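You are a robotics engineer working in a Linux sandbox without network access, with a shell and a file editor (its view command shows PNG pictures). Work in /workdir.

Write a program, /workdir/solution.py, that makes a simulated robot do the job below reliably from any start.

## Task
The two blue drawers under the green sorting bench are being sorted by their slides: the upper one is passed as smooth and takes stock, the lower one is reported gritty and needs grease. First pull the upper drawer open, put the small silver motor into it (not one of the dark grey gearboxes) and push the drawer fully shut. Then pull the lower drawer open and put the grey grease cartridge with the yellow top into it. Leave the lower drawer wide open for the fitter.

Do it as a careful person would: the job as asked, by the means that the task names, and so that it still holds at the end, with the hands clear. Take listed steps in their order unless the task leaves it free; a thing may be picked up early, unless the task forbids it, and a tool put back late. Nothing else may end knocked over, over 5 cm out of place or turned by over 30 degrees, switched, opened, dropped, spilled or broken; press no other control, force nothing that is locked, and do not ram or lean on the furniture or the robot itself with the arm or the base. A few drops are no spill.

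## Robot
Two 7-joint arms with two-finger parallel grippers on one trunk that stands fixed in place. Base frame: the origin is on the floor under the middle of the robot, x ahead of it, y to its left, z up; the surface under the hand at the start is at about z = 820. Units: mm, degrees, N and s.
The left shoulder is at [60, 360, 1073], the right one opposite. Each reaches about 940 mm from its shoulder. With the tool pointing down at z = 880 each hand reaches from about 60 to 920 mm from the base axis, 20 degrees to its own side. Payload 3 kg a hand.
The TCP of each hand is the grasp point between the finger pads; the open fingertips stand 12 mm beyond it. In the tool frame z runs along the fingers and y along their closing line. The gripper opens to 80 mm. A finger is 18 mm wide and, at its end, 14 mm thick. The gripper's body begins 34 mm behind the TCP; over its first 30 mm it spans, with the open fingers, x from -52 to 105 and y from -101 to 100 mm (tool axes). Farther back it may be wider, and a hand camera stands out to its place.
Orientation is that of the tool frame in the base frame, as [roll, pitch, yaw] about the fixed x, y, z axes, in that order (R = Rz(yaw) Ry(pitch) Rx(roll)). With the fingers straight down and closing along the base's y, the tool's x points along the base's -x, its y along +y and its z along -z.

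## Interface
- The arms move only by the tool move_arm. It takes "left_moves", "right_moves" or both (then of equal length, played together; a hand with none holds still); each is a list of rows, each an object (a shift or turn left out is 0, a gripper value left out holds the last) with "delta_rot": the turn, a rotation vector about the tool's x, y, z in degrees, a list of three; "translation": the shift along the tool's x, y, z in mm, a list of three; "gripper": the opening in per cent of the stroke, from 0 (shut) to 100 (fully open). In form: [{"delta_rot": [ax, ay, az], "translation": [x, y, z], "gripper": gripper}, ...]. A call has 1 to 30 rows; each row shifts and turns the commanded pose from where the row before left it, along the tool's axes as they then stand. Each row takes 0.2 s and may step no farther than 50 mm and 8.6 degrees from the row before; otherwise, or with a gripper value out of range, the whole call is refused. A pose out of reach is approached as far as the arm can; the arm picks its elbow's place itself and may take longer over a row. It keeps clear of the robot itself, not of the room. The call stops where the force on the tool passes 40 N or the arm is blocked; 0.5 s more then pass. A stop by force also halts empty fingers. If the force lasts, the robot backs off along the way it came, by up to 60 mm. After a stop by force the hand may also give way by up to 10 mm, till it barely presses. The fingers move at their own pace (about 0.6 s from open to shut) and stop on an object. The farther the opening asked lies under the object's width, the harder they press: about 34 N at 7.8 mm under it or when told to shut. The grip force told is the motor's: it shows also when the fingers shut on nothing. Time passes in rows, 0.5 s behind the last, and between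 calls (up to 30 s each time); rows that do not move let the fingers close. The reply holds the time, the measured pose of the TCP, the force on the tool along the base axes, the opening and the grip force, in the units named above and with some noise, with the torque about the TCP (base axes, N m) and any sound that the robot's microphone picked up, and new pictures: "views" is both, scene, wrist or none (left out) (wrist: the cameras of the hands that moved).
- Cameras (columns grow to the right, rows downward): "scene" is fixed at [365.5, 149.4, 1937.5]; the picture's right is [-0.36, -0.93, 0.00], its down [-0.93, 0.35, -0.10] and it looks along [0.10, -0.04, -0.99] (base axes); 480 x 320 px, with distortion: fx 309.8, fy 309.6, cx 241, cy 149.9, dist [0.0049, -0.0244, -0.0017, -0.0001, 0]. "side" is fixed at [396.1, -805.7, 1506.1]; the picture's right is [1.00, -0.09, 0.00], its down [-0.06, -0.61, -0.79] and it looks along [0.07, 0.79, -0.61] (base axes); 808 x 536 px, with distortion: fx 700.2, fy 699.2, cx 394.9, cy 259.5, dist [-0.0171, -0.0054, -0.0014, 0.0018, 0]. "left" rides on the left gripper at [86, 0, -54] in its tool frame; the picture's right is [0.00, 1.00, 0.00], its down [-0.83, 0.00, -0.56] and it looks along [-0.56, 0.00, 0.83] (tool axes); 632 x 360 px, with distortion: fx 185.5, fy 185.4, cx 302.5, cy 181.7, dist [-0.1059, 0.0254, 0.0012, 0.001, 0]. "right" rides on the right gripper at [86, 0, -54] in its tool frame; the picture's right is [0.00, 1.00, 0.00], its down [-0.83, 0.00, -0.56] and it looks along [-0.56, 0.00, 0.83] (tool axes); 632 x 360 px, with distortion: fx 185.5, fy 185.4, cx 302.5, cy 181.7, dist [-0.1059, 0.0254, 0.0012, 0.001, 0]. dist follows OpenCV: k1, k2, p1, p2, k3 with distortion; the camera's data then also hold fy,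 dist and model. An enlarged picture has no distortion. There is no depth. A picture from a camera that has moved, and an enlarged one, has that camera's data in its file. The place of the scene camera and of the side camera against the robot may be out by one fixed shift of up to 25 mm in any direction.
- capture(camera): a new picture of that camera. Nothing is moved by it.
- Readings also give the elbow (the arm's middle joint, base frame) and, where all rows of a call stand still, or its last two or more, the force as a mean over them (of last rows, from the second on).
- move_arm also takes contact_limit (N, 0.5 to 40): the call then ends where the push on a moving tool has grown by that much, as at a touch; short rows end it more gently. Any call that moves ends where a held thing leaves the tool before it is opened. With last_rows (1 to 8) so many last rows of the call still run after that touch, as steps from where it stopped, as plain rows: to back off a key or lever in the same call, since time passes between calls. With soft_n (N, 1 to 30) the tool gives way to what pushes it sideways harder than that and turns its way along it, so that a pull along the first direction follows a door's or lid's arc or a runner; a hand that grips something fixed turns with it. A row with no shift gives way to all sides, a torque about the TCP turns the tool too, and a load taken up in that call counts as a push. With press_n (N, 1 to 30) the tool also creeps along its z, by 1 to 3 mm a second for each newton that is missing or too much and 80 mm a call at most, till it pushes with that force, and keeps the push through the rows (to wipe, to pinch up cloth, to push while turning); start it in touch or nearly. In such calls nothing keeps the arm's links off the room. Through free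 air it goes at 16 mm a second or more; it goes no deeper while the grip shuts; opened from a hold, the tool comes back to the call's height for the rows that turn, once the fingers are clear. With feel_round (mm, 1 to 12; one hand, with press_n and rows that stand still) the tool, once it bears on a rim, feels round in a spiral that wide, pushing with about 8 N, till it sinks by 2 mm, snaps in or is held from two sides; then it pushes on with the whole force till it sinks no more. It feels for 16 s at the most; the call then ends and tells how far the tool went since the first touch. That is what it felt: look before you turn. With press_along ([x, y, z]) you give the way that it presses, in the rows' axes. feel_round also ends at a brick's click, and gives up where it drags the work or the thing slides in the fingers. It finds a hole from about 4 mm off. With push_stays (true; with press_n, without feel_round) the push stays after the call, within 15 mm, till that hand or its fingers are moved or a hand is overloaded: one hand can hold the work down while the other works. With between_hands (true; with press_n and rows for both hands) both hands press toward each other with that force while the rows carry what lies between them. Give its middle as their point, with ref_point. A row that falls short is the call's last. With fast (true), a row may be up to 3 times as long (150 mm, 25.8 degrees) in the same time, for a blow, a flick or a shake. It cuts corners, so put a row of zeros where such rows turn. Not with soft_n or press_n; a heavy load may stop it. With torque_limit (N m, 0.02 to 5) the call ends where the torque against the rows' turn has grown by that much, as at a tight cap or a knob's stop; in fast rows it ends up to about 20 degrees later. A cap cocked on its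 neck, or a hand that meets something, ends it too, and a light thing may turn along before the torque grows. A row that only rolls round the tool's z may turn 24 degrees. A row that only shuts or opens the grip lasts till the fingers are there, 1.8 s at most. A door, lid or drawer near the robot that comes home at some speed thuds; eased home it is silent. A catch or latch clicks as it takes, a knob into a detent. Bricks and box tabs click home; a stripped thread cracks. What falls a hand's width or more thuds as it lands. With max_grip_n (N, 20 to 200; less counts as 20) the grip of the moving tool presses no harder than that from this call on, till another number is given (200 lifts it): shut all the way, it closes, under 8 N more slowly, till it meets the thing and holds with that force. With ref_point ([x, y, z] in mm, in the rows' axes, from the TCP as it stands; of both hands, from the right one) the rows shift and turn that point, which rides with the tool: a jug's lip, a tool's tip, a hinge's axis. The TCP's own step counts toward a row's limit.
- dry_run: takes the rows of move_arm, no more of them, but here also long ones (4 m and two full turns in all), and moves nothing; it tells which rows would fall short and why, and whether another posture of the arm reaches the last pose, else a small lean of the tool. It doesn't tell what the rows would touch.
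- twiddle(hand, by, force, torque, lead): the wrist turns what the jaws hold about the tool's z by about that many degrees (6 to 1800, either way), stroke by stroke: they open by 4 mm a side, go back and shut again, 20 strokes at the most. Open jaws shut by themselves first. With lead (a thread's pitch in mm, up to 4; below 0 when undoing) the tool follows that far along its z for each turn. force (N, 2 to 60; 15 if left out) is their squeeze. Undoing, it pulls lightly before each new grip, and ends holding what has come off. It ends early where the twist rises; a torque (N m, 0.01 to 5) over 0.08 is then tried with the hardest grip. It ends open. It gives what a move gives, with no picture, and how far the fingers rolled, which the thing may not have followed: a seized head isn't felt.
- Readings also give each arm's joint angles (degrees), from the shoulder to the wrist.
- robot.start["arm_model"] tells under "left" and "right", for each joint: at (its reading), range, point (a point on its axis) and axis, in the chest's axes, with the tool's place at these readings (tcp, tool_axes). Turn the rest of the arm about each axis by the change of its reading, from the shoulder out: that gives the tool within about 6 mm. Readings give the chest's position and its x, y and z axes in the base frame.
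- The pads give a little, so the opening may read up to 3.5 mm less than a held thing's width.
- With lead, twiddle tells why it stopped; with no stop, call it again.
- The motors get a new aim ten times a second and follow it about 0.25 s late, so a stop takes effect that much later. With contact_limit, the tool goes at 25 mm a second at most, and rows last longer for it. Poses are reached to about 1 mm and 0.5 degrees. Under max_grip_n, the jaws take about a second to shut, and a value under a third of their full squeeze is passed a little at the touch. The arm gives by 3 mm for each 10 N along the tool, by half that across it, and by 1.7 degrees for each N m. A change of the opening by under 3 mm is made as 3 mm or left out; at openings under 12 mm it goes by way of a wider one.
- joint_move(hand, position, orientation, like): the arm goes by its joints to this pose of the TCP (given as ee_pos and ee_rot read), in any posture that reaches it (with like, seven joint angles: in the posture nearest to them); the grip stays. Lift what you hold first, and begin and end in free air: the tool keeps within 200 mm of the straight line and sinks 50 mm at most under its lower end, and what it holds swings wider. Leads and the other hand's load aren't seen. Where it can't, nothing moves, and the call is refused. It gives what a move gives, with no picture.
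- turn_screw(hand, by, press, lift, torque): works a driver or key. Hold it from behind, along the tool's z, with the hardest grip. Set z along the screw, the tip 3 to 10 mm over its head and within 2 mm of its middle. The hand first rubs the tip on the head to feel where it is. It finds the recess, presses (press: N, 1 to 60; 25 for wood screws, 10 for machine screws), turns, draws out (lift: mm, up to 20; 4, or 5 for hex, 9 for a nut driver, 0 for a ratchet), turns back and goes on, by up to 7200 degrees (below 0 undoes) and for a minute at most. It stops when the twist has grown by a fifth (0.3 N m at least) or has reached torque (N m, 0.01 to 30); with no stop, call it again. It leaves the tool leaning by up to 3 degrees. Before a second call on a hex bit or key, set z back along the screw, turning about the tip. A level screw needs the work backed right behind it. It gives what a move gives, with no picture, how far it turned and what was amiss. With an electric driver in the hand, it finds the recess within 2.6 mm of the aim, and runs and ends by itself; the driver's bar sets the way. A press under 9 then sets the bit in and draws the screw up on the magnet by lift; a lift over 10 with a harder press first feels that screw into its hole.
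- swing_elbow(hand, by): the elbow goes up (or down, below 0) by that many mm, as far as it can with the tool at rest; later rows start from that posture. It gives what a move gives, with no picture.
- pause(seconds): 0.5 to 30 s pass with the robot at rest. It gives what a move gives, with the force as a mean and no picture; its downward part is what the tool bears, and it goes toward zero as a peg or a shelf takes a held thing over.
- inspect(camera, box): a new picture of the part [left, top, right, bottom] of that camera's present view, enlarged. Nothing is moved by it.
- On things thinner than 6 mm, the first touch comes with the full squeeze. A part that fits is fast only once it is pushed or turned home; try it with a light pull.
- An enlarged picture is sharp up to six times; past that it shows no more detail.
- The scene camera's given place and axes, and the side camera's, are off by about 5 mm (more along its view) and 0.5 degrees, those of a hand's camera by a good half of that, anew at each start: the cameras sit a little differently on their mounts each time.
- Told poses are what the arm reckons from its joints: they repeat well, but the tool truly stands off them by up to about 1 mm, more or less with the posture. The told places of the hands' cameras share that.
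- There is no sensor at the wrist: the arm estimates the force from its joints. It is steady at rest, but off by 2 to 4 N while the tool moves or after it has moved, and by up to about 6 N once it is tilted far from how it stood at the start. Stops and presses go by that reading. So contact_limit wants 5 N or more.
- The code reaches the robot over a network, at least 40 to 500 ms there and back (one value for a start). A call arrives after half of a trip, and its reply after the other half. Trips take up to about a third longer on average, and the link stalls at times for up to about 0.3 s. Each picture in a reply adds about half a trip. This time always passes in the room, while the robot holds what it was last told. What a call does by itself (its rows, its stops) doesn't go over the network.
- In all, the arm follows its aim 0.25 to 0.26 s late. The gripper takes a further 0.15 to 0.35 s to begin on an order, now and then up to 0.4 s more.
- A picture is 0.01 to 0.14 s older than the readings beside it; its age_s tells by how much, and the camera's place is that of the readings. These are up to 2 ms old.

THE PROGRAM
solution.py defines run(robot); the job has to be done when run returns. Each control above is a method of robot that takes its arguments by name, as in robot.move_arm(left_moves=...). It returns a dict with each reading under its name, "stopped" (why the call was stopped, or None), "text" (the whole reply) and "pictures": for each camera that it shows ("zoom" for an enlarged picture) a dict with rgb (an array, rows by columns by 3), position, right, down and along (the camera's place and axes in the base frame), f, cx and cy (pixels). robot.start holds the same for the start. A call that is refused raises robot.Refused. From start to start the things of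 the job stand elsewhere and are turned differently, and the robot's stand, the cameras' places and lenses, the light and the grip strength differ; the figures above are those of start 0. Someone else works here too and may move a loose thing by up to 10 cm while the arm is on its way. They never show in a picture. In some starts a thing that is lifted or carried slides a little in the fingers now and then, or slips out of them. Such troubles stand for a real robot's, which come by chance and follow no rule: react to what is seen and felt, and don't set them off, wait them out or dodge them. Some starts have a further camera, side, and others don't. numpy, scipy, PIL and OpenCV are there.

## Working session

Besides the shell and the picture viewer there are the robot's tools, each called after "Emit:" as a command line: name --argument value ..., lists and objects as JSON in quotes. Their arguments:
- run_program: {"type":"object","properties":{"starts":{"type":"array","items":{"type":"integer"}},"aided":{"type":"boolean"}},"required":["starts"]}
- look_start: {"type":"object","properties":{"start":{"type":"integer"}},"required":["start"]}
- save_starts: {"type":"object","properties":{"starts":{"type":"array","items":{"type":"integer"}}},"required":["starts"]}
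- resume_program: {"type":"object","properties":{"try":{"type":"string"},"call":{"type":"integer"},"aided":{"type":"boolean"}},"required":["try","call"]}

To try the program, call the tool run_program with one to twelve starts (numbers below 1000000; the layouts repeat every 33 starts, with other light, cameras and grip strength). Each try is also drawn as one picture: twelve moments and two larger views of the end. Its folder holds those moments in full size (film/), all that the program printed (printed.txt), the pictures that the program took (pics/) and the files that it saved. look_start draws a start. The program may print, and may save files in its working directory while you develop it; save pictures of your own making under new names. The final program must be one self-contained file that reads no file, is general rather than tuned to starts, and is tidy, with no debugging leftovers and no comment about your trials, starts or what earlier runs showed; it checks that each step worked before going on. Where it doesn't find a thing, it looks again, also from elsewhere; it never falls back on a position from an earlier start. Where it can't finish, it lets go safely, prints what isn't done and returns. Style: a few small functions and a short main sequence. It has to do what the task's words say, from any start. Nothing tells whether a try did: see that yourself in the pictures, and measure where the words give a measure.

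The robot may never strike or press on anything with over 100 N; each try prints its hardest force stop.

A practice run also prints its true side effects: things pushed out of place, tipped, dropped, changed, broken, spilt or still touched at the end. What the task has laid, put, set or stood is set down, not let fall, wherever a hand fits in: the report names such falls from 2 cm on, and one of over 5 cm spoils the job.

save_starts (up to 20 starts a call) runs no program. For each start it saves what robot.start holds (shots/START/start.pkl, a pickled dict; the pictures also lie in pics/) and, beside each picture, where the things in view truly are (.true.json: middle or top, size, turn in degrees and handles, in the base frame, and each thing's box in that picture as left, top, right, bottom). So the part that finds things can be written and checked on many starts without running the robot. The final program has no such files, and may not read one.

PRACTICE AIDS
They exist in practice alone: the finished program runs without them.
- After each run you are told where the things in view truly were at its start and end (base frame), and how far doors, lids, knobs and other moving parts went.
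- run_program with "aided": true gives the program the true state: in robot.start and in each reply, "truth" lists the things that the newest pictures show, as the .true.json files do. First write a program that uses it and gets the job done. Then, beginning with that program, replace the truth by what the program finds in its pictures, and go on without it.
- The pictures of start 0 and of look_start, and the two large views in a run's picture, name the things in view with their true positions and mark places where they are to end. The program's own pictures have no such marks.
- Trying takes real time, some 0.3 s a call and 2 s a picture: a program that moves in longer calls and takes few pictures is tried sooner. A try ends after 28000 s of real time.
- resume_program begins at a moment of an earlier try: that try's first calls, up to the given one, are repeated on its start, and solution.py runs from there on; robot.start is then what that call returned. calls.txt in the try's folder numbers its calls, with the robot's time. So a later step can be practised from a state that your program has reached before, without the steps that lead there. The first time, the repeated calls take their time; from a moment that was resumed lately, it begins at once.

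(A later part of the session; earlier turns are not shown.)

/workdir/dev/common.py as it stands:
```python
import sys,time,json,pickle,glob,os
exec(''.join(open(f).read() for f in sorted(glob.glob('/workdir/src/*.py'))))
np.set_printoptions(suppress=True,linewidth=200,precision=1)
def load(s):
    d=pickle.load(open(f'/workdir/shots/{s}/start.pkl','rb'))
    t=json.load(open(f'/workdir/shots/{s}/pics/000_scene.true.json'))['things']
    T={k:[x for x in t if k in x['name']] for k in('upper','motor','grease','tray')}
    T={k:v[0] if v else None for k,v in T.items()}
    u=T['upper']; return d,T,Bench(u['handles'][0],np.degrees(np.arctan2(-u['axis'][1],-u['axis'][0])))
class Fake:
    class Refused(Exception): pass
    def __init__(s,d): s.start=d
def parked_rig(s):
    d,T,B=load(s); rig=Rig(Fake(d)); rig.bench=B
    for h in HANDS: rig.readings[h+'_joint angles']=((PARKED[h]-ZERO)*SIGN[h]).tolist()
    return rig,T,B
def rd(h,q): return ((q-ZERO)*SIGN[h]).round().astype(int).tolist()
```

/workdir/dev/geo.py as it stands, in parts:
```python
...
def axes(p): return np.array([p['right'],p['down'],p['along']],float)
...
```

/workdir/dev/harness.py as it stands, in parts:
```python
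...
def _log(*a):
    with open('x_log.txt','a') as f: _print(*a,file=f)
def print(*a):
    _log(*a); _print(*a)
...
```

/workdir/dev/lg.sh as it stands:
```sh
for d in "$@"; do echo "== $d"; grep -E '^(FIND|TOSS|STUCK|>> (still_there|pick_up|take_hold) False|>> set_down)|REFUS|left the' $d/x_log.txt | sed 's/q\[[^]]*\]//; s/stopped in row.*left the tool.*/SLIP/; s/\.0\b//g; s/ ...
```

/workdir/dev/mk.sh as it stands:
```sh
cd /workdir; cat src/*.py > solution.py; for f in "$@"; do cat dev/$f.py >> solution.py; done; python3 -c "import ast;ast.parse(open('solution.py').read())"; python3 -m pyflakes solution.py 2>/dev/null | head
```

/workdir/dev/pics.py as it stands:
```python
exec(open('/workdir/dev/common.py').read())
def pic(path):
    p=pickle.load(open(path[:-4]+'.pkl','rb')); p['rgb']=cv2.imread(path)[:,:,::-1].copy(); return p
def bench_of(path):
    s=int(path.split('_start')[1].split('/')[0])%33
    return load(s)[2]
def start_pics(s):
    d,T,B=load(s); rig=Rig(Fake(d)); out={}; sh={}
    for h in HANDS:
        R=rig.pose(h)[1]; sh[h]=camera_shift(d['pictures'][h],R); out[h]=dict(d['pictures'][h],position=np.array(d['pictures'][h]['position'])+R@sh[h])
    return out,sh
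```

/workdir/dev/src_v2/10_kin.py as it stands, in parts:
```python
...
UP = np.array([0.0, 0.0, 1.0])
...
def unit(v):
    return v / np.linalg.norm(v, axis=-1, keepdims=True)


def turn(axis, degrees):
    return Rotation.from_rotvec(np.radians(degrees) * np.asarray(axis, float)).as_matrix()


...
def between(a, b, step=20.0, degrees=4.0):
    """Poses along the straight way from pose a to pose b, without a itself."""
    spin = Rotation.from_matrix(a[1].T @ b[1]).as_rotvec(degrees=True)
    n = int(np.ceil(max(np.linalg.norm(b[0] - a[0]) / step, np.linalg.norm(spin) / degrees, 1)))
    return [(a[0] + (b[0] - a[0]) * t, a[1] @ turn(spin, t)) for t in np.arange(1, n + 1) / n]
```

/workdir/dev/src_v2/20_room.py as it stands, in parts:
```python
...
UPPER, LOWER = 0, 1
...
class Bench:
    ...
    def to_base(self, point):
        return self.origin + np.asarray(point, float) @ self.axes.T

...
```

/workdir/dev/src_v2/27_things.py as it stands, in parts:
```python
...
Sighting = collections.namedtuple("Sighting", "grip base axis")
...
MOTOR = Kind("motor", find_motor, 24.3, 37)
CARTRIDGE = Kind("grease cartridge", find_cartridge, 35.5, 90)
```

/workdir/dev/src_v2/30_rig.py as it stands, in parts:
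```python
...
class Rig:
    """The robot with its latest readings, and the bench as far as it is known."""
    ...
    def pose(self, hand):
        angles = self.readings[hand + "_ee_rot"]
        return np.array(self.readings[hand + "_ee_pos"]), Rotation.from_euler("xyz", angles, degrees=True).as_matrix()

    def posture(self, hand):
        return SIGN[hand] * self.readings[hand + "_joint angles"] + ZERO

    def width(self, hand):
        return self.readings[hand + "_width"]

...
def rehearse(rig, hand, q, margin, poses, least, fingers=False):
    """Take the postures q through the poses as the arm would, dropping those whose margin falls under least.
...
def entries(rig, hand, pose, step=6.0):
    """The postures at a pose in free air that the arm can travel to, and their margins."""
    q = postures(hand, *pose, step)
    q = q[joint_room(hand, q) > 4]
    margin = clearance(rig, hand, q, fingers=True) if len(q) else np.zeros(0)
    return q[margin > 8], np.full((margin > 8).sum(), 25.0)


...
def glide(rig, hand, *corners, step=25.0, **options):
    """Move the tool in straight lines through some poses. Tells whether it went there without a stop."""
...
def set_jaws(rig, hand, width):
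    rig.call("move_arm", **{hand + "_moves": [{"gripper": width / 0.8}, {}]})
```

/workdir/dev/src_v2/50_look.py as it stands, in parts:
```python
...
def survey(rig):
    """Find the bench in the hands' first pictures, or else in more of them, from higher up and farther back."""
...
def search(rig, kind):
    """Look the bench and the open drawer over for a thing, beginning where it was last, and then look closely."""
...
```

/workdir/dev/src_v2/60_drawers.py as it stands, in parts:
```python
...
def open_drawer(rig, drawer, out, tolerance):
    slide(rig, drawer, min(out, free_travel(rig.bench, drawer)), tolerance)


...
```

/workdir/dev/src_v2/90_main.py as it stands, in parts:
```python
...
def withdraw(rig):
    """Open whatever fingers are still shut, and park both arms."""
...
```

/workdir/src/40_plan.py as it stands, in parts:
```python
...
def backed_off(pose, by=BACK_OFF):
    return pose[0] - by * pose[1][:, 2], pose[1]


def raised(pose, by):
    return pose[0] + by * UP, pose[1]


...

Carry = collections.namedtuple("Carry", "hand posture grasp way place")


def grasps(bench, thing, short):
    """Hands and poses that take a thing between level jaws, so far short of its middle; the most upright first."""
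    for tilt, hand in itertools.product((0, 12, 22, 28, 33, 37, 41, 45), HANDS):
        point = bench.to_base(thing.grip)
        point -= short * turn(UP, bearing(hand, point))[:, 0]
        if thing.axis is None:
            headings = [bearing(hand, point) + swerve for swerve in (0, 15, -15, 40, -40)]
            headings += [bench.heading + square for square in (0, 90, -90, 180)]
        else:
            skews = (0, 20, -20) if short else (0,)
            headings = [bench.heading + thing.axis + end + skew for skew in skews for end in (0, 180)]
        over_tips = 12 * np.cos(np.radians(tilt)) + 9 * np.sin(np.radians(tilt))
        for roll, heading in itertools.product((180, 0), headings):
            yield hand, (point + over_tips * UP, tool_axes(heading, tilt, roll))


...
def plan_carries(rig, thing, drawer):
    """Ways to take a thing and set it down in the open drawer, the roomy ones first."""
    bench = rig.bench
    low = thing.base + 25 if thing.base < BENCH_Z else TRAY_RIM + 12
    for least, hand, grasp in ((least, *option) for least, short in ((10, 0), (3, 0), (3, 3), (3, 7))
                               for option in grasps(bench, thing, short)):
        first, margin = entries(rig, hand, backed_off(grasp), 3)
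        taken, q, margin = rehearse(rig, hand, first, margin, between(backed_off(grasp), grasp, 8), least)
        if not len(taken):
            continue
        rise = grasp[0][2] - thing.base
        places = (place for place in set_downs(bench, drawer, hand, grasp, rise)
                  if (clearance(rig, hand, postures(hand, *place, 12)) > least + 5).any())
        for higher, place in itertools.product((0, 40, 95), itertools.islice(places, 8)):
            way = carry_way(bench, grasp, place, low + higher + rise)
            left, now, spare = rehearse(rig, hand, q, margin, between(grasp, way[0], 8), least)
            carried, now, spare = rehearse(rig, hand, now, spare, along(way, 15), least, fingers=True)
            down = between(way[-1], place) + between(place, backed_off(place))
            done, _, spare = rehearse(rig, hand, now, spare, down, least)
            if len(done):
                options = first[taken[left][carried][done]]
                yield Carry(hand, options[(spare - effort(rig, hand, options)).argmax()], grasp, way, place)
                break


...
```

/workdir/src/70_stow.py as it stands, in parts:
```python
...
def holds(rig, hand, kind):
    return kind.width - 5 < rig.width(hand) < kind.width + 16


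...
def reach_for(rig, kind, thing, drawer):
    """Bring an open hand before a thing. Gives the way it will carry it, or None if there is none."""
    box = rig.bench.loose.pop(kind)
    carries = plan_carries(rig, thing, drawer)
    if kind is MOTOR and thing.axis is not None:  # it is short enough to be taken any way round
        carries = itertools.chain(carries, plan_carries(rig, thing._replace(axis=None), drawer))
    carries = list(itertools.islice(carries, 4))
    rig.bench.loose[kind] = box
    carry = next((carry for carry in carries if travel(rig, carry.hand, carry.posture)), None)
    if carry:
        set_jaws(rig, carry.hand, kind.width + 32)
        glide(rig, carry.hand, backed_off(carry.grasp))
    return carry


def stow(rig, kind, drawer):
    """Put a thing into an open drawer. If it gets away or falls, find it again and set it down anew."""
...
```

```bash
cd /workdir && cp dev/src_v2/*.py src/ && python3 - <<'E'
p='src/40_plan.py'; s=open(p).read()
def rep(a,b):
    global s
    assert s.count(a)==1,a; s=s.replace(a,b)
rep('''Carry = collections.namedtuple("Carry", "hand posture grasp way place")
''','''Carry = collections.namedtuple("Carry", "hand posture grasp way place")
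# From roomy to cramped: the margin asked for, how far short of a thing's middle, how far askew to a lying one.
LEEWAYS = ((10, 0, 0), (3, 0, 0), (3, 3, 20), (3, 7, 20), (3, 0, 32), (3, 0, 44))
''')
rep('''def grasps(bench, thing, short):
    """Hands and poses that take a thing between level jaws, so far short of its middle; the most upright first."""''',
'''def grasps(bench, thing, short, skew):
    """Hands and poses that take a thing between level jaws, the most upright first."""''')
rep('''            skews = (0, 20, -20) if short else (0,)
            headings = [bench.heading + thing.axis + end + skew for skew in skews for end in (0, 180)]
''','''            headings = [bench.heading + thing.axis + end + by for by in {0, skew, -skew} for end in (0, 180)]
''')
rep('''    for least, hand, grasp in ((least, *option) for least, short in ((10, 0), (3, 0), (3, 3), (3, 7))
                               for option in grasps(bench, thing, short)):
''','''    for least, hand, grasp in ((least, *option) for least, *off in LEEWAYS for option in grasps(bench, thing, *off)):
''')
open(p,'w').write(s)
p='src/70_stow.py'; s=open(p).read()
rep('''        set_jaws(rig, carry.hand, kind.width + 32)
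''','''        set_jaws(rig, carry.hand, kind.width + 44)
''')
open(p,'w').write(s)
E
cat > dev/map3.py <<'E'
exec(open('/workdir/dev/common.py').read())
s=int(sys.argv[1]); rig,T,B=parked_rig(s); B.out=[0,403]; B.loose={}
US=(-175,-150,-120,-80,0) if s else (0,80,120,150,175)
print('   u:  '+'    '.join(f'{u:6d}' for u in US))
tm=0
for v in (30,0,-20,-40,-80,-180,-260,-300):
    row=[]
    for u in US:
        c=''
        for axis in (0,30,60,90,120,150):
            th=Sighting(np.array([v,u,519.5]),514.5,axis)
            k=next((k for k,(least,*off) in enumerate(LEEWAYS) if k in (1,2,4,5) for hand,grasp in grasps(B,th,*off) for first,margin in [entries(rig,hand,backed_off(grasp),12)] if len(first) and len(rehearse(rig,hand,first,margin,[grasp],3)[0])),'.')
            c+=str(k)
        row.append(c)
    print(f'{v:5d}  '+'    '.join(row),flush=True)
E
(timeout 560 python3 dev/map3.py 1 > /tmp/m1.txt) & (timeout 560 python3 dev/map3.py 0 > /tmp/m2.txt); wait; cat /tmp/m1.txt /tmp/m2.txt
```

```text
   u:    -175      -150      -120       -80         0
   30  ......    ......    ......    ......    ......
    0  ......    ......    ......    12..52    125.52
  -20  ......    ......    ......    125.41    112.21
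  -40  ......    ......    5..522    112521    112521
  -80  ..5225    ..2114    541112    111111    111111
 -180  .52125    .41114    421112    111111    111111
 -260  ......    .414..    4114..    111411    111411
 -300  ......    ......    41....    114.52    114.41
   u:       0        80       120       150       175
   30  ......    ......    ......    ......    ......
    0  125.52    125..2    ......    ......    ......
  -20  112.21    112.41    412...    ......    ......
  -40  112521    112521    4125..    ......    ......
  -80  111111    111111    411114    .4112.    .5225.
 -180  111111    111111    421112    .41114    .52125
 -260  111411    111411    4..411    ...414    ......
 -300  114.41    125.41    4....1    ......    ......
```

```bash
cd /workdir && cat > dev/x6.py <<'E'
def run(robot):
    rig=Rig(robot); survey(rig); b=rig.bench
    rnd=np.random.default_rng(int(b.origin.sum()*1000))
    global set_down, reach_for
    proper=set_down; todo=[(-45,0,90),(-180,122,0),(-20,40,65),(-278,-30,70),(-150,-140,30),(-5,-30,125),(-70,125,0),(-45,-60,100)]
    todo=[todo[k] for k in rnd.permutation(8)[:6]]; lying=[None]; rf=reach_for
    def reach(rig,kind,thing,drawer):
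        t=_time.time(); c=rf(rig,kind,thing,drawer); lying[0]=thing.axis
        if c:
            y=c.grasp[1][:,1]@b.axes; sk=None if thing.axis is None else round((np.degrees(np.arctan2(y[1],y[0]))-thing.axis)%180-90)
            _log('TOSS plan skew',sk,'tilt',round(np.degrees(np.arccos(-c.grasp[1][2,2]))),f'{_time.time()-t:.0f}s')
        else: _log('TOSS no plan')
        return c
    reach_for=reach
    def toss(rig,kind,carry):
        h=carry.hand; _log('TOSS held with',rig.width(h))
        if not todo: return proper(rig,kind,carry)
        glide(rig,h,*carry.way,raised(carry.place,60),step=20)
        if not holds(rig,h,kind): return False
        now=rig.pose(h)
        if lying[0] is None:
            for a in range(0,360,45):
                t=(raised(now,20)[0],turn(turn(UP,a)[:,0],35)@now[1])
                if rehearse(rig,h,rig.posture(h)[None],np.array([20.]),between(now,t),5)[0].size: glide(rig,h,t); break
        else:
            v,u,ax=todo.pop(); x=np.cross(now[1][:,1],UP)@b.axes; d=(ax-np.degrees(np.arctan2(x[1],x[0]))+90)%180-90; ok=False
            for share,z,dd,tl in itertools.product((1,.85,.7),(12,40,70,100),(d,d-180*np.sign(d)),(0,15,28)):
                p=b.to_base((-180+(v+180)*share,u*share,514.5+18+z)); out=unit(np.array([v+180,u,0.]))@b.axes.T
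                t=(p,turn(np.cross(out,UP),tl)@turn(UP,dd)@now[1]); mid=(raised(now,40)[0],t[1])
                if rehearse(rig,h,rig.posture(h)[None],np.array([20.]),between(now,mid)+between(mid,t),4)[0].size: glide(rig,h,mid,t); ok=True; break
            _log('TOSS aim',v,u,ax,ok,share,z,tl)
        set_jaws(rig,h,60); glide(rig,h,backed_off(rig.pose(h),20)); glide(rig,h,(raised(now,40)[0],rig.pose(h)[1])); return False
    set_down=toss
    try:
        search(rig,CARTRIDGE); search(rig,MOTOR)
        open_drawer(rig,LOWER,410,25)
        stow(rig,CARTRIDGE,LOWER)
    except Stuck as e: print('STUCK',e)
    withdraw(rig)
E
sh dev/mk.sh harness x6
```

```text
(no output)
```

Emit:
run_program --starts '[1,8,0,27]' --aided true

```text
start 1: the program ran to its end; ended at 371 s after 210 calls; force stops 0; side effects: grease cartridge was let fall 4 cm into its place; picture: runs/017_start1/film.png
truly, at the start (base frame, mm): sorting bench upper drawer middle [786.0, 263.0, 680.0], slid to 0.0 (shut 0.0, open 416.0); pinion motor middle [866.0, 31.0, 841.0], turned -149.0 degrees; sorting bench second drawer middle [786.0, 263.0, 547.0], slid to 0.0 (shut 0.0, open 416.0); grease cartridge middle [697.0, 425.0, 865.0], turned -3.0 degrees; brass pulley middle [439.0, 498.0, 831.0], turned 138.0 degrees; brass pulley middle [473.0, 530.0, 831.0], turned 58.0 degrees; brass pulley middle [504.0, 561.0, 831.0], turned -90.0 degrees; parts bin middle [460.0, 573.0, 855.0], turned -45.0 degrees; brass pulley middle [413.0, 528.0, 831.0], turned 52.0 degrees; brass pulley middle [445.0, 555.0, 831.0], turned -39.0 degrees; brass pulley middle [535.0, 590.0, 831.0], turned 97.0 degrees; brass pulley middle [476.0, 589.0, 831.0], turned -172.0 degrees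; brass pulley middle [508.0, 619.0, 831.0], turned 153.0 degrees; brass pulley middle [384.0, 554.0, 831.0], turned -112.0 degrees; brass pulley middle [414.0, 585.0, 831.0], turned -66.0 degrees; brass pulley middle [446.0, 615.0, 831.0], turned 134.0 degrees
truly, at the end (base frame, mm): sorting bench upper drawer middle [786.0, 263.0, 680.0], slid to 0.0 (shut 0.0, open 416.0); pinion motor middle [866.0, 31.0, 841.0], turned -149.0 degrees; sorting bench second drawer middle [500.0, -23.0, 547.0], slid to 404.2 (shut 0.0, open 416.0); grease cartridge middle [587.0, 59.0, 532.0], turned -137.0 degrees; sorting bench second drawer floor top [556.0, 32.0, 514.0], turned -45.0 degrees
truly, parts that move: sorting bench upper drawer slides from 0 (shut) to 416 (open) mm: 0 at the start, 0 to 0 on the way, 0 at the end; sorting bench second drawer slides from 0 (shut) to 416 (open) mm: 0 at the start, 0 to 404.2 on the way, 404.2 at the end
STUCK the grease cartridge is nowhere to be seen

start 8: the program ran to its end; ended at 469 s after 267 calls; force stops 0; side effects: grease cartridge was let fall 4 cm into its place; picture: runs/017_start8/film.png
truly, at the start (base frame, mm): sorting bench upper drawer middle [786.0, 192.0, 680.0], slid to 0.0 (shut 0.0, open 416.0); pinion motor middle [784.0, 129.0, 841.0], turned -169.0 degrees; sorting bench second drawer middle [786.0, 192.0, 547.0], slid to 0.0 (shut 0.0, open 416.0); grease cartridge middle [576.0, 194.0, 865.0], turned -86.0 degrees; parts tray middle [858.0, 145.0, 828.0], turned -45.0 degrees; brass pulley middle [473.0, 460.0, 831.0], turned 58.0 degrees; parts bin middle [460.0, 502.0, 855.0], turned -45.0 degrees; brass pulley middle [413.0, 457.0, 831.0], turned 52.0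 degrees; brass pulley middle [445.0, 485.0, 831.0], turned -39.0 degrees; brass pulley middle [476.0, 519.0, 831.0], turned -172.0 degrees; brass pulley middle [508.0, 549.0, 831.0], turned 153.0 degrees; brass pulley middle [414.0, 515.0, 831.0], turned -66.0 degrees; brass pulley middle [446.0, 545.0, 831.0], turned 134.0 degrees
truly, at the end (base frame, mm): sorting bench upper drawer middle [786.0, 192.0, 680.0], slid to 0.0 (shut 0.0, open 416.0); pinion motor middle [784.0, 129.0, 841.0], turned -169.0 degrees; sorting bench second drawer middle [500.0, -94.0, 547.0], slid to 405.3 (shut 0.0, open 416.0); grease cartridge middle [505.0, -97.0, 532.0], turned 40.0 degrees; sorting bench second drawer floor top [555.0, -39.0, 514.0], turned -45.0 degrees
truly, parts that move: sorting bench upper drawer slides from 0 (shut) to 416 (open) mm: 0 at the start, 0 to 0 on the way, 0 at the end; sorting bench second drawer slides from 0 (shut) to 416 (open) mm: 0 at the start, 0 to 405.3 on the way, 405.3 at the end

start 0: the program ran to its end; ended at 515 s after 257 calls; force stops 0; side effects: grease spare was dropped, not set down; grease cartridge was let fall 7 cm into its place; picture: runs/017_start0/film.png
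truly, at the start (base frame, mm): sorting bench upper drawer middle [842.0, 130.0, 680.0], slid to 0.0 (shut 0.0, open 416.0); pinion motor middle [879.0, -159.0, 841.0], turned 176.0 degrees; sorting bench second drawer middle [842.0, 130.0, 547.0], slid to 0.0 (shut 0.0, open 416.0); grease cartridge middle [838.0, 154.0, 865.0], turned -98.0 degrees; brass pulley middle [763.0, 541.0, 831.0], turned 93.0 degrees; brass pulley middle [765.0, 582.0, 831.0], turned 7.0 degrees; brass pulley middle [809.0, 541.0, 831.0], turned 13.0 degrees; parts tray middle [860.0, -76.0, 828.0], turned -90.0 degrees; brass pulley middle [807.0, 578.0, 831.0], turned -84.0 degrees; brass pulley middle [763.0, 620.0, 831.0], turned -157.0 degrees; parts bin middle [830.0, 580.0, 855.0], turned -90.0 degrees; brass pulley middle [853.0, 540.0, 831.0], turned -135.0 degrees; brass pulley middle [806.0, 621.0, 831.0], turned -111.0 degrees; brass pulley middle [854.0, 580.0, 831.0], turned 143.0 degrees; brass pulley middle [895.0, 539.0, 831.0], turned 52.0 degrees
truly, at the end (base frame, mm): sorting bench upper drawer middle [842.0, 130.0, 680.0], slid to 0.0 (shut 0.0, open 416.0); pinion motor middle [879.0, -159.0, 841.0], turned 176.0 degrees; sorting bench second drawer middle [435.0, 130.0, 547.0], slid to 406.8 (shut 0.0, open 416.0); grease cartridge middle [431.0, 131.0, 532.0], turned -30.0 degrees; sorting bench second drawer floor top [513.0, 130.0, 514.0], turned -90.0 degrees
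truly, parts that move: sorting bench upper drawer slides from 0 (shut) to 416 (open) mm: 0 at the start, 0 to 0 on the way, 0 at the end; sorting bench second drawer slides from 0 (shut) to 416 (open) mm: 0 at the start, 0 to 406.8 on the way, 406.8 at the end

start 27: the program ran to its end; ended at 405 s after 214 calls; force stops 0; side effects: grease cartridge was let fall 4 cm into its place; picture: runs/017_start27/film.png
truly, at the start (base frame, mm): sorting bench upper drawer middle [751.0, 227.0, 680.0], slid to 0.0 (shut 0.0, open 416.0); pinion motor middle [712.0, 143.0, 841.0], turned -91.0 degrees; sorting bench second drawer middle [751.0, 227.0, 547.0], slid to 0.0 (shut 0.0, open 416.0); grease cartridge middle [565.0, 305.0, 865.0], turned -38.0 degrees; brass pulley middle [377.0, 493.0, 831.0], turned 52.0 degrees; brass pulley middle [409.0, 520.0, 831.0], turned -39.0 degrees; parts bin middle [424.0, 537.0, 855.0], turned -45.0 degrees; brass pulley middle [349.0, 518.0, 831.0], turned -112.0 degrees; parts tray middle [795.0, 88.0, 828.0], turned -45.0 degrees; brass pulley middle [441.0, 554.0, 831.0], turned -172.0 degrees; brass pulley middle [378.0, 550.0, 831.0], turned -66.0 degrees; brass pulley middle [473.0, 584.0, 831.0], turned 153.0 degrees; brass pulley middle [411.0, 580.0, 831.0], turned 134.0 degrees
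truly, at the end (base frame, mm): sorting bench upper drawer middle [751.0, 227.0, 680.0], slid to 0.0 (shut 0.0, open 416.0); pinion motor middle [712.0, 143.0, 841.0], turned -91.0 degrees; sorting bench second drawer middle [467.0, -57.0, 547.0], slid to 402.0 (shut 0.0, open 416.0); grease cartridge middle [426.0, -153.0, 532.0], turned -152.0 degrees; sorting bench second drawer floor top [522.0, -2.0, 514.0], turned -45.0 degrees
truly, parts that move: sorting bench upper drawer slides from 0 (shut) to 416 (open) mm: 0 at the start, 0 to 0 on the way, 0 at the end; sorting bench second drawer slides from 0 (shut) to 416 (open) mm: 0 at the start, 0 to 402 on the way, 402 at the end
STUCK the grease cartridge is nowhere to be seen
```

```bash
cd /workdir && sh dev/lg.sh runs/017_start1 runs/017_start8 runs/017_start0 runs/017_start27 | sed 's/FIND //; s/_grease//' | cut -c1-125; cat dev/ly.py | head -40
```

```text
== runs/017_start1
001_230 [150,-40,820] -> None true ([281.6,181.6,865],0,-48,7.5) 1.5s
002_230 [150,160,820] -> ([282.3,183.2,872],822,None) true ([281.6,181.6,865],0,-48,14.2) 0.2s
003_50 [282,183,820] -> ([282.2,182,872],820,None) true ([281.6,181.6,865],0,-48,17.3) 0.0s
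004_motor_230 [150,-40,820] -> ([127,-218,837.5],822,None) true ([123.3,-216.8,841],0,-194,20.4) 0.1s
005_motor_50 [127,-218,820] -> ([124.5,-218.7,837.5],822,None) true ([123.3,-216.8,841],0,-194,26.9) 0.0s
006_230 [400,160,820] -> ([282.2,181,872],822,None) true ([281.6,181.6,865],0,-48,80.7) 0.2s
007_50 [282,181,820] -> ([282.4,181.4,872],820,None) true ([281.6,181.6,865],0,-48,85.2) 0.0s
TOSS plan skew None tilt 0 33s
TOSS held with 35.9
008_230 [-202,0,514] -> ([-164.2,25.9,566.5],514.5,None) true ([-165,26.6,559],0,-112,132.4) 0.1s
009_50 [-164,26,514] -> ([-164,27.4,566.5],514.5,None) true ([-165,26.6,559],0,-112,144.7) 0.0s
TOSS plan skew None tilt 0 44s
TOSS held with 35.1
010_230 [-202,0,514] -> ([-165.6,18.9,566.5],514.5,None) true ([-167.1,20.2,559],0,-126,189.1) 0.1s
011_50 [-166,19,514] -> ([-166,20.4,566.5],514.5,None) true ([-167.1,20.2,559],0,-126,200.8) 0.0s
TOSS plan skew None tilt 0 38s
TOSS held with 35.9
012_230 [-202,0,514] -> ([-108.6,-13.9,519.5],514.5,136) true ([-112.6,-8.7,532],90,-133,243.8) 1.0s
013_50 [-109,-14,514] -> ([-111.5,-9.7,519.5],514.5,136) true ([-112.6,-8.7,532],90,-133,256.2) 0.6s
TOSS plan skew 0 tilt 0 28s
TOSS held with 34.8
TOSS aim -45 0 90 True 0.85 40 28
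014_230 [-202,0,514] -> ([-55.2,-2.1,519.5],514.5,88) true ([-54.6,-0.1,532],90,-182,296.5) 1.1s
015_50 [-55,-2,514] -> None true ([-54.6,-0.1,532],90,-182,308.6) 0.6s
016_230 [-40,0,514] -> None true ([-54.6,-0.1,532],90,-182,311.8) 1.2s
017_230 [120,0,514] -> ([-55.1,-0.9,519.5],514.5,88) true ([-54.6,-0.1,532],90,-182,318.5) 1.2s
018_50 [-55,-1,514] -> None true ([-54.6,-0.1,532],90,-182,323.1) 0.6s
019_230 [150,-40,820] -> None true ([-54.6,-0.1,532],90,-182,328.7) 1.6s
020_230 [150,160,820] -> None true ([-54.6,-0.1,532],90,-182,335.3) 1.5s
021_230 [150,-240,820] -> None true ([-54.6,-0.1,532],90,-182,342.9) 1.4s
022_230 [400,-40,820] -> None true ([-54.6,-0.1,532],90,-182,349.5) 1.6s
023_230 [400,160,820] -> ([521.5,261.8,872],820,None) true ([-54.6,-0.1,532],90,-182,355.4) 0.2s
024_50 [522,262,820] -> None true ([-54.6,-0.1,532],90,-182,358) 0.7s
025_230 [400,-240,820] -> None true ([-54.6,-0.1,532],90,-182,361.9) 1.7s
STUCK the grease cartridge is nowhere to be seen
== runs/017_start8
001_230 [150,-40,820] -> ([86.7,154.1,872],822,None) true ([87,155.1,865],0,-131,9.4) 0.2s
002_50 [87,154,820] -> ([87.4,154.7,872],820,None) true ([87,155.1,865],0,-131,15.6) 0.0s
003_motor_230 [150,-40,820] -> ([187.6,-40.6,837.5],822,None) true ([188.3,-37.8,841],0,-214,21.5) 0.1s
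004_motor_50 [188,-41,820] -> ([187.7,-40.7,837.5],822,None) true ([188.3,-37.8,841],0,-214,23.1) 0.0s
005_230 [150,160,820] -> ([87.2,154.6,872],822,None) true ([87,155.1,865],0,-131,67) 0.2s
006_50 [87,155,820] -> ([87.4,153.9,872],820,None) true ([87,155.1,865],0,-131,69.2) 0.0s
TOSS plan skew None tilt 0 35s
TOSS held with 35.9
    95.8 move_ l b[-177.6,0.3,650.6] F[-1,0,0] w0 g30.4  SLIP
007_230 [-203,0,514] -> ([-138.4,70,519.5],514.5,64) true ([-137.8,67.2,532],90,-207,111.4) 1.0s
008_50 [-138,70,514] -> ([-138.9,69.1,519.5],514.5,64) true ([-137.8,67.2,532],90,-207,123.1) 0.6s
TOSS plan skew 0 tilt 0 21s
TOSS held with 34.4
TOSS aim -180 122 0 True 1 40 15
009_230 [-203,0,514] -> ([-171.7,117.4,519.5],514.5,4) true ([-175.3,121.6,532],90,90,149.5) 1.0s
010_50 [-172,117,514] -> ([-172.7,120.4,519.5],514.5,0) true ([-175.3,121.6,532],90,90,153) 0.5s
TOSS plan skew 32 tilt 41 59s
TOSS held with 35.1
TOSS aim -20 40 65 False 0.7 100 28
011_230 [-203,0,514] -> ([-184,55.2,519.5],514.5,32) true ([-185.8,54.4,532],90,122,185.6) 1.0s
012_50 [-184,55,514] -> ([-185.2,53.3,519.5],514.5,32) true ([-185.8,54.4,532],90,122,188.7) 0.5s
TOSS plan skew 0 tilt 0 16s
TOSS held with 34.8
   202.8 move_ l b[-177.6,-0.4,591.4] F[-2,-1,1] w0 g31  SLIP
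013_230 [-203,0,514] -> ([-180,3.5,519.5],514.5,32) true ([-181.6,4.9,532],90,123,206.1) 1.0s
014_50 [-180,3,514] -> ([-180.5,4.3,519.5],514.5,32) true ([-181.6,4.9,532],90,123,208.9) 0.5s
TOSS plan skew 0 tilt 0 17s
TOSS held with 35
TOSS aim -5 -30 125 True 0.7 12 15
015_230 [-203,0,514] -> ([-38.6,-16,519.5],514.5,124) true ([-38.7,-9.1,532],90,34,244.4) 1.1s
016_50 [-39,-16,514] -> ([-43.2,-14.1,519.5],514.5,120) true ([-38.7,-9.1,532],90,34,255.1) 0.6s
TOSS plan skew 20 tilt 22 68s
TOSS held with 34.8
TOSS aim -70 125 0 True 1 70 0
017_230 [-203,0,514] -> None true ([-70.6,123.1,532],90,90,304) 1.2s
018_230 [-40,0,514] -> ([-69.2,117.2,519.5],514.5,4) true ([-70.6,123.1,532],90,90,307.9) 1.2s
019_50 [-69,117,514] -> ([-69.2,119.2,519.5],514.5,0) true ([-70.6,123.1,532],90,90,312.3) 0.6s
TOSS plan skew 32 tilt 37 57s
TOSS held with 35.1
   337.2 move_ l b[-126,57,563.9] F[0,1,2] w0 g32.9  SLIP
020_230 [-203,0,514] -> ([-101.7,63.8,519.5],514.5,28) true ([-106.7,63,532],90,119,339.3) 1.0s
021_50 [-102,64,514] -> ([-106.2,61.5,519.5],514.5,28) true ([-106.7,63,532],90,119,342.6) 0.6s
TOSS plan skew 0 tilt 0 21s
TOSS held with 34.8
   359.7 move_ l b[-178.2,-0.9,608.5] F[-2,0,0] w0 g29.6  heard: thud SLIP
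TOSS aim -278 -30 70 True 1 40 28
022_230 [-203,0,514] -> ([-183.6,-5.8,519.5],514.5,32) true ([-183,-5,532],90,122,373.4) 1.2s
023_50 [-184,-6,514] -> ([-182.2,-6.1,519.5],514.5,32) true ([-183,-5,532],90,122,377.4) 0.7s
TOSS plan skew 0 tilt 0 43s
TOSS held with 34.8
   402.1 move_ l b[-178.2,-0.6,631.1] F[-3,-1,1] w0 g31.1  SLIP
TOSS aim -45 -60 100 True 0.85 12 15
024_230 [-203,0,514] -> ([-139.7,-3.2,519.5],514.5,88) true ([-136.3,-2.1,532],90,-1,415.8) 1.2s
025_50 [-140,-3,514] -> ([-138.6,-0.2,519.5],514.5,88) true ([-136.3,-2.1,532],90,-1,421.4) 0.6s
TOSS plan skew 0 tilt 0 38s
TOSS held with 34.6
>> set_down True
026_230 [-203,0,514] -> ([-171.4,-0.3,519.5],514.5,84) true ([-168.8,-0.7,532],90,-5,460.3) 1.3s
027_50 [-171,-0,514] -> ([-170.2,1.6,519.5],514.5,84) true ([-168.8,-0.7,532],90,-5,463.9) 0.6s
== runs/017_start0
001_230 [150,-40,820] -> ([228.6,28.1,872],822,None) true ([228.2,26.4,865],0,-98,8) 0.2s
002_50 [229,28,820] -> ([228.2,26.8,872],820,None) true ([228.2,26.4,865],0,-98,10.4) 0.0s
003_motor_230 [150,-40,820] -> None true ([268.2,-286.7,841],0,176,12.6) 0.1s
004_motor_230 [150,160,820] -> None true ([268.2,-286.7,841],0,176,15) 0.1s
005_motor_230 [150,-240,820] -> ([272.2,-286.7,837.5],822,None) true ([268.2,-286.7,841],0,176,19.9) 0.1s
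006_motor_50 [272,-287,820] -> ([269,-286.7,837.5],822,None) true ([268.2,-286.7,841],0,176,35.3) 0.0s
007_230 [150,-40,820] -> ([228.6,28,872],822,None) true ([228.2,26.4,865],0,-98,127.1) 0.2s
008_50 [229,28,820] -> ([228.4,27,872],820,None) true ([228.2,26.4,865],0,-98,129.4) 0.0s
TOSS plan skew None tilt 12 28s
TOSS held with 35.8
009_230 [-203,0,514] -> ([-234.2,52.7,519.5],514.5,160) true ([-229.7,50.9,532],90,-110,171.3) 1.1s
010_50 [-234,53,514] -> ([-233.6,51.4,519.5],514.5,160) true ([-229.7,50.9,532],90,-110,174.8) 0.5s
TOSS plan skew 0 tilt 0 52s
TOSS held with 34.6
TOSS aim -45 -60 100 True 1 12 28
011_230 [-203,0,514] -> ([-28.4,-67.1,519.5],514.5,96) true ([-25.1,-66.7,532],90,-173,225.5) 1.1s
012_50 [-28,-67,514] -> ([-29,-62.1,519.5],514.5,96) true ([-25.1,-66.7,532],90,-173,230.2) 0.6s
TOSS plan skew 44 tilt 28 69s
TOSS held with 34.9
TOSS aim -180 122 0 True 1 70 0
013_230 [-203,0,514] -> ([-176.4,123,519.5],514.5,0) true ([-171.5,120.7,532],90,-89,276.3) 1.0s
014_50 [-176,123,514] -> ([-174.4,121,519.5],514.5,0) true ([-171.5,120.7,532],90,-89,280) 0.5s
TOSS plan skew 32 tilt 41 82s
TOSS held with 35.4
TOSS aim -45 0 90 True 0.85 12 15
015_230 [-203,0,514] -> ([-74.3,-0.5,519.5],514.5,92) true ([-72.8,1.4,532],90,0,326.6) 1.0s
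016_50 [-74,-0,514] -> ([-74.3,0.5,519.5],514.5,92) true ([-72.8,1.4,532],90,0,332.4) 0.6s
TOSS plan skew 0 tilt 45 53s
TOSS held with 35.3
TOSS aim -278 -30 70 True 1 40 28
017_230 [-203,0,514] -> ([-279.6,-43.6,519.5],514.5,72) true ([-279,-35.9,532],90,-19,373.3) 1.3s
018_50 [-280,-44,514] -> ([-276.8,-38.2,519.5],514.5,72) true ([-279,-35.9,532],90,-19,377) 0.7s
TOSS plan skew -20 tilt 37 55s
TOSS held with 35.2
TOSS aim -20 40 65 False 0.7 100 28
019_230 [-203,0,514] -> ([-181.5,-2.9,519.5],514.5,64) true ([-179.8,-0.3,532],90,-26,409.2) 1.3s
020_50 [-181,-3,514] -> ([-181.9,-1.6,519.5],514.5,64) true ([-179.8,-0.3,532],90,-26,414.7) 0.7s
TOSS plan skew 0 tilt 0 25s
TOSS held with 34.9
TOSS aim -150 -140 30 True 1 40 15
021_230 [-203,0,514] -> ([-150.2,-140.5,519.5],514.5,28) true ([-147.3,-141.4,532],90,-61,454.1) 1.3s
022_50 [-150,-140,514] -> ([-152,-139.2,519.5],514.5,28) true ([-147.3,-141.4,532],90,-61,458.8) 0.7s
TOSS plan skew 20 tilt 28 76s
TOSS held with 35.2
>> set_down True
023_230 [-203,0,514] -> ([-180.4,1.8,519.5],514.5,60) true ([-178.8,4.7,532],90,-30,504.1) 1.2s
024_50 [-180,2,514] -> ([-179.8,4.9,519.5],514.5,60) true ([-178.8,4.7,532],90,-30,509.7) 0.6s
== runs/017_start27
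001_230 [150,-40,820] -> ([155.9,183.6,872],822,None) true ([156.8,185.8,865],0,-83,6.4) 0.2s
002_50 [156,184,820] -> ([156.7,184.3,872],820,None) true ([156.8,185.8,865],0,-83,10.7) 0.0s
003_motor_230 [150,-40,820] -> ([148.6,-33.5,837.5],822,None) true ([146.6,-32.7,841],0,-136,14.7) 0.1s
004_motor_50 [149,-34,820] -> ([148.8,-32.8,837.5],822,None) true ([146.6,-32.7,841],0,-136,17) 0.0s
005_230 [150,160,820] -> ([155.3,185.3,872],820,None) true ([156.8,185.8,865],0,-83,60.4) 0.2s
006_50 [155,185,820] -> ([155.8,185.1,872],820,None) true ([156.8,185.8,865],0,-83,62.8) 0.0s
TOSS plan skew None tilt 0 43s
TOSS held with 35.8
    90.3 move_ l b[-177.4,-0.6,854.9] F[0,0,0] w0 g19  heard: thud SLIP
007_230 [-201,0,514] -> ([-102.3,5.9,519.5],514.5,4) true ([-105.9,2.9,532],90,-86,103.2) 1.0s
008_50 [-102,6,514] -> ([-105.3,4.7,519.5],514.5,4) true ([-105.9,2.9,532],90,-86,113.2) 0.5s
TOSS plan skew 0 tilt 0 27s
TOSS held with 34.6
TOSS aim -45 -60 100 True 0.85 12 15
009_230 [-201,0,514] -> ([-63.7,-54.9,519.5],514.5,96) true ([-64.1,-51.5,532],90,-171,151.8) 1.0s
010_50 [-64,-55,514] -> ([-64.5,-50,519.5],514.5,100) true ([-64.1,-51.5,532],90,-171,164.6) 0.6s
TOSS plan skew 20 tilt 28 52s
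TOSS held with 35.5
TOSS aim -180 122 0 True 1 70 0
011_230 [-201,0,514] -> ([-190.2,125,519.5],514.5,0) true ([-186.8,122.9,532],90,90,212.1) 1.0s
012_50 [-190,125,514] -> ([-189.2,122,519.5],514.5,0) true ([-186.8,122.9,532],90,90,215.8) 0.6s
TOSS plan skew -44 tilt 22 108s
>> pick_up False
013_230 [-201,0,514] -> ([-87.7,117.4,519.5],514.5,176) true ([-87.8,118.9,532],90,85,258.2) 1.1s
014_50 [-88,117,514] -> ([-92.6,119.7,519.5],514.5,176) true ([-87.8,118.9,532],90,85,263.4) 0.6s
TOSS plan skew 44 tilt 22 77s
TOSS held with 36
   294 move_ l b[-171.5,3.9,563.6] F[1,-1,5] w0 g17.4  SLIP
015_230 [-201,0,514] -> ([-153.4,21.1,519.5],514.5,36) true ([-151.2,18.3,532],90,127,296.6) 1.1s
016_50 [-153,21,514] -> ([-152.8,20.3,519.5],514.5,40) true ([-151.2,18.3,532],90,127,300.8) 0.7s
TOSS plan skew 0 tilt 0 18s
TOSS held with 35.8
TOSS aim -278 -30 70 True 1 40 28
017_230 [-201,0,514] -> ([-266.9,-44.4,519.5],514.5,76) true ([-264.9,-40.6,532],90,-197,334.1) 1.1s
018_50 [-267,-44,514] -> None true ([-264.9,-40.6,532],90,-197,338.5) 0.5s
019_230 [-40,0,514] -> None true ([-264.9,-40.6,532],90,-197,346.6) 1.4s
020_230 [120,0,514] -> None true ([-264.9,-40.6,532],90,-197,351) 1.4s
021_230 [150,-40,820] -> None true ([-264.9,-40.6,532],90,-197,357.6) 1.7s
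022_230 [150,160,820] -> None true ([-264.9,-40.6,532],90,-197,364.5) 1.7s
023_230 [150,-240,820] -> None true ([-264.9,-40.6,532],90,-197,376) 1.7s
024_230 [400,-40,820] -> None true ([-264.9,-40.6,532],90,-197,380.1) 1.6s
025_230 [400,160,820] -> ([525.4,262.1,872],820,None) true ([-264.9,-40.6,532],90,-197,385.8) 0.2s
026_50 [525,262,820] -> None true ([-264.9,-40.6,532],90,-197,389.2) 0.8s
027_230 [400,-240,820] -> None true ([-264.9,-40.6,532],90,-197,394.6) 1.8s
STUCK the grease cartridge is nowhere to be seen
exec(open('/workdir/dev/pics.py').read())
def cases(pat='runs/0*_start*/x_[0-9][0-9][0-9]_*_*.png'):
    for f in sorted(glob.glob(pat)):
        p=pic(f)
        if not p.get('truth') or 'middle' not in p: continue
        B=Bench(*p['bench'][:2]); B.out=p['bench'][2]; t=p['truth']
        yield f[5:-4].replace('_start',':').replace('/x_',' '),p,B,np.array(p['middle'],float),p['reach'],B.from_base(np.array(t['centre'])),t['tilt'],t['yaw']-B.heading-90
def old():
    for f in sorted(glob.glob('runs/006_start18/x_over1_grease*.png')+glob.glob('runs/006_start22/x_over1_grease*.png')):
        p=pic(f); B=bench_of(f); t=p['truth']['grease']; c=B.from_base(np.array(t['centre'])); B.out=[0,405]
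        yield f[5:-4][:30]+' grease',p,B,np.array([c[0]+10,c[1]-10,820 if c[2]>800 else 514]),50 if f.count('grease')==2 else 230,c,t['tilt'],t['yaw']-B.heading-90
```

```bash
cd /workdir && cat dev/l2.py | head -30; cat dev/pics.py | head; python3 - <<'E'
import cv2,numpy as np
fs=['017_start1/x_014_grease_230','017_start1/x_015_grease_50','017_start1/x_016_grease_230','017_start8/x_017_grease_230','017_start27/x_017_grease_230','017_start27/x_018_grease_50']
ims=[cv2.resize(cv2.imread(f'runs/{f}.png'),(632,360)) for f in fs]
for im,f in zip(ims,fs): cv2.putText(im,f,(4,14),0,0.5,(0,255,255),1)
cv2.imwrite('/tmp/miss.png',np.vstack([np.hstack(ims[k:k+2]) for k in (0,2,4)]))
E
```

```text
exec(open('/workdir/dev/ly.py').read())
def best(p,B,m,r):
    b=(0,None,None); fl=m[2]; m=np.array([*m[:2],fl+17.75])
    for ax in range(0,180,4):
        k,pl=oblong_marks(p,B,m,r,ax); k*=B.shows(pl,fl,p)&(np.linalg.norm(pl-m,axis=-1)<=r)
        if k.max()>b[0]: b=k.max(),pl.reshape(-1,3)[k.argmax()],ax
    return b
neg=[]
for n,p,B,m,r,c,tilt,ax in list(cases())+list(old()):
    lying='grease' in n and tilt>60
    if not lying and (r<100 and 'grease' not in n or len(sys.argv)>1): continue
    if not lying and 'grease' in n and yellow_spot(p,B,(*m[:2],m[2]+87),r+70,m[2],14) is not None: continue
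    s,pl,a=best(p,B,m,r)
    if lying: print(n,'%.2f'%s,((pl-c)@turn(UP,ax))[:2].round(),round((a-ax+90)%180-90))
    else: neg.append((round(float(s),3),n,pl.round().astype(int).tolist(),a,c.round().astype(int).tolist()))
print(len(neg))
for x in sorted(neg)[::-1][:12]: print(*x)
exec(open('/workdir/dev/common.py').read())
def pic(path):
    p=pickle.load(open(path[:-4]+'.pkl','rb')); p['rgb']=cv2.imread(path)[:,:,::-1].copy(); return p
def bench_of(path):
    s=int(path.split('_start')[1].split('/')[0])%33
    return load(s)[2]
def start_pics(s):
    d,T,B=load(s); rig=Rig(Fake(d)); out={}; sh={}
    for h in HANDS:
        R=rig.pose(h)[1]; sh[h]=camera_shift(d['pictures'][h],R); out[h]=dict(d['pictures'][h],position=np.array(d['pictures'][h]['position'])+R@sh[h])
```

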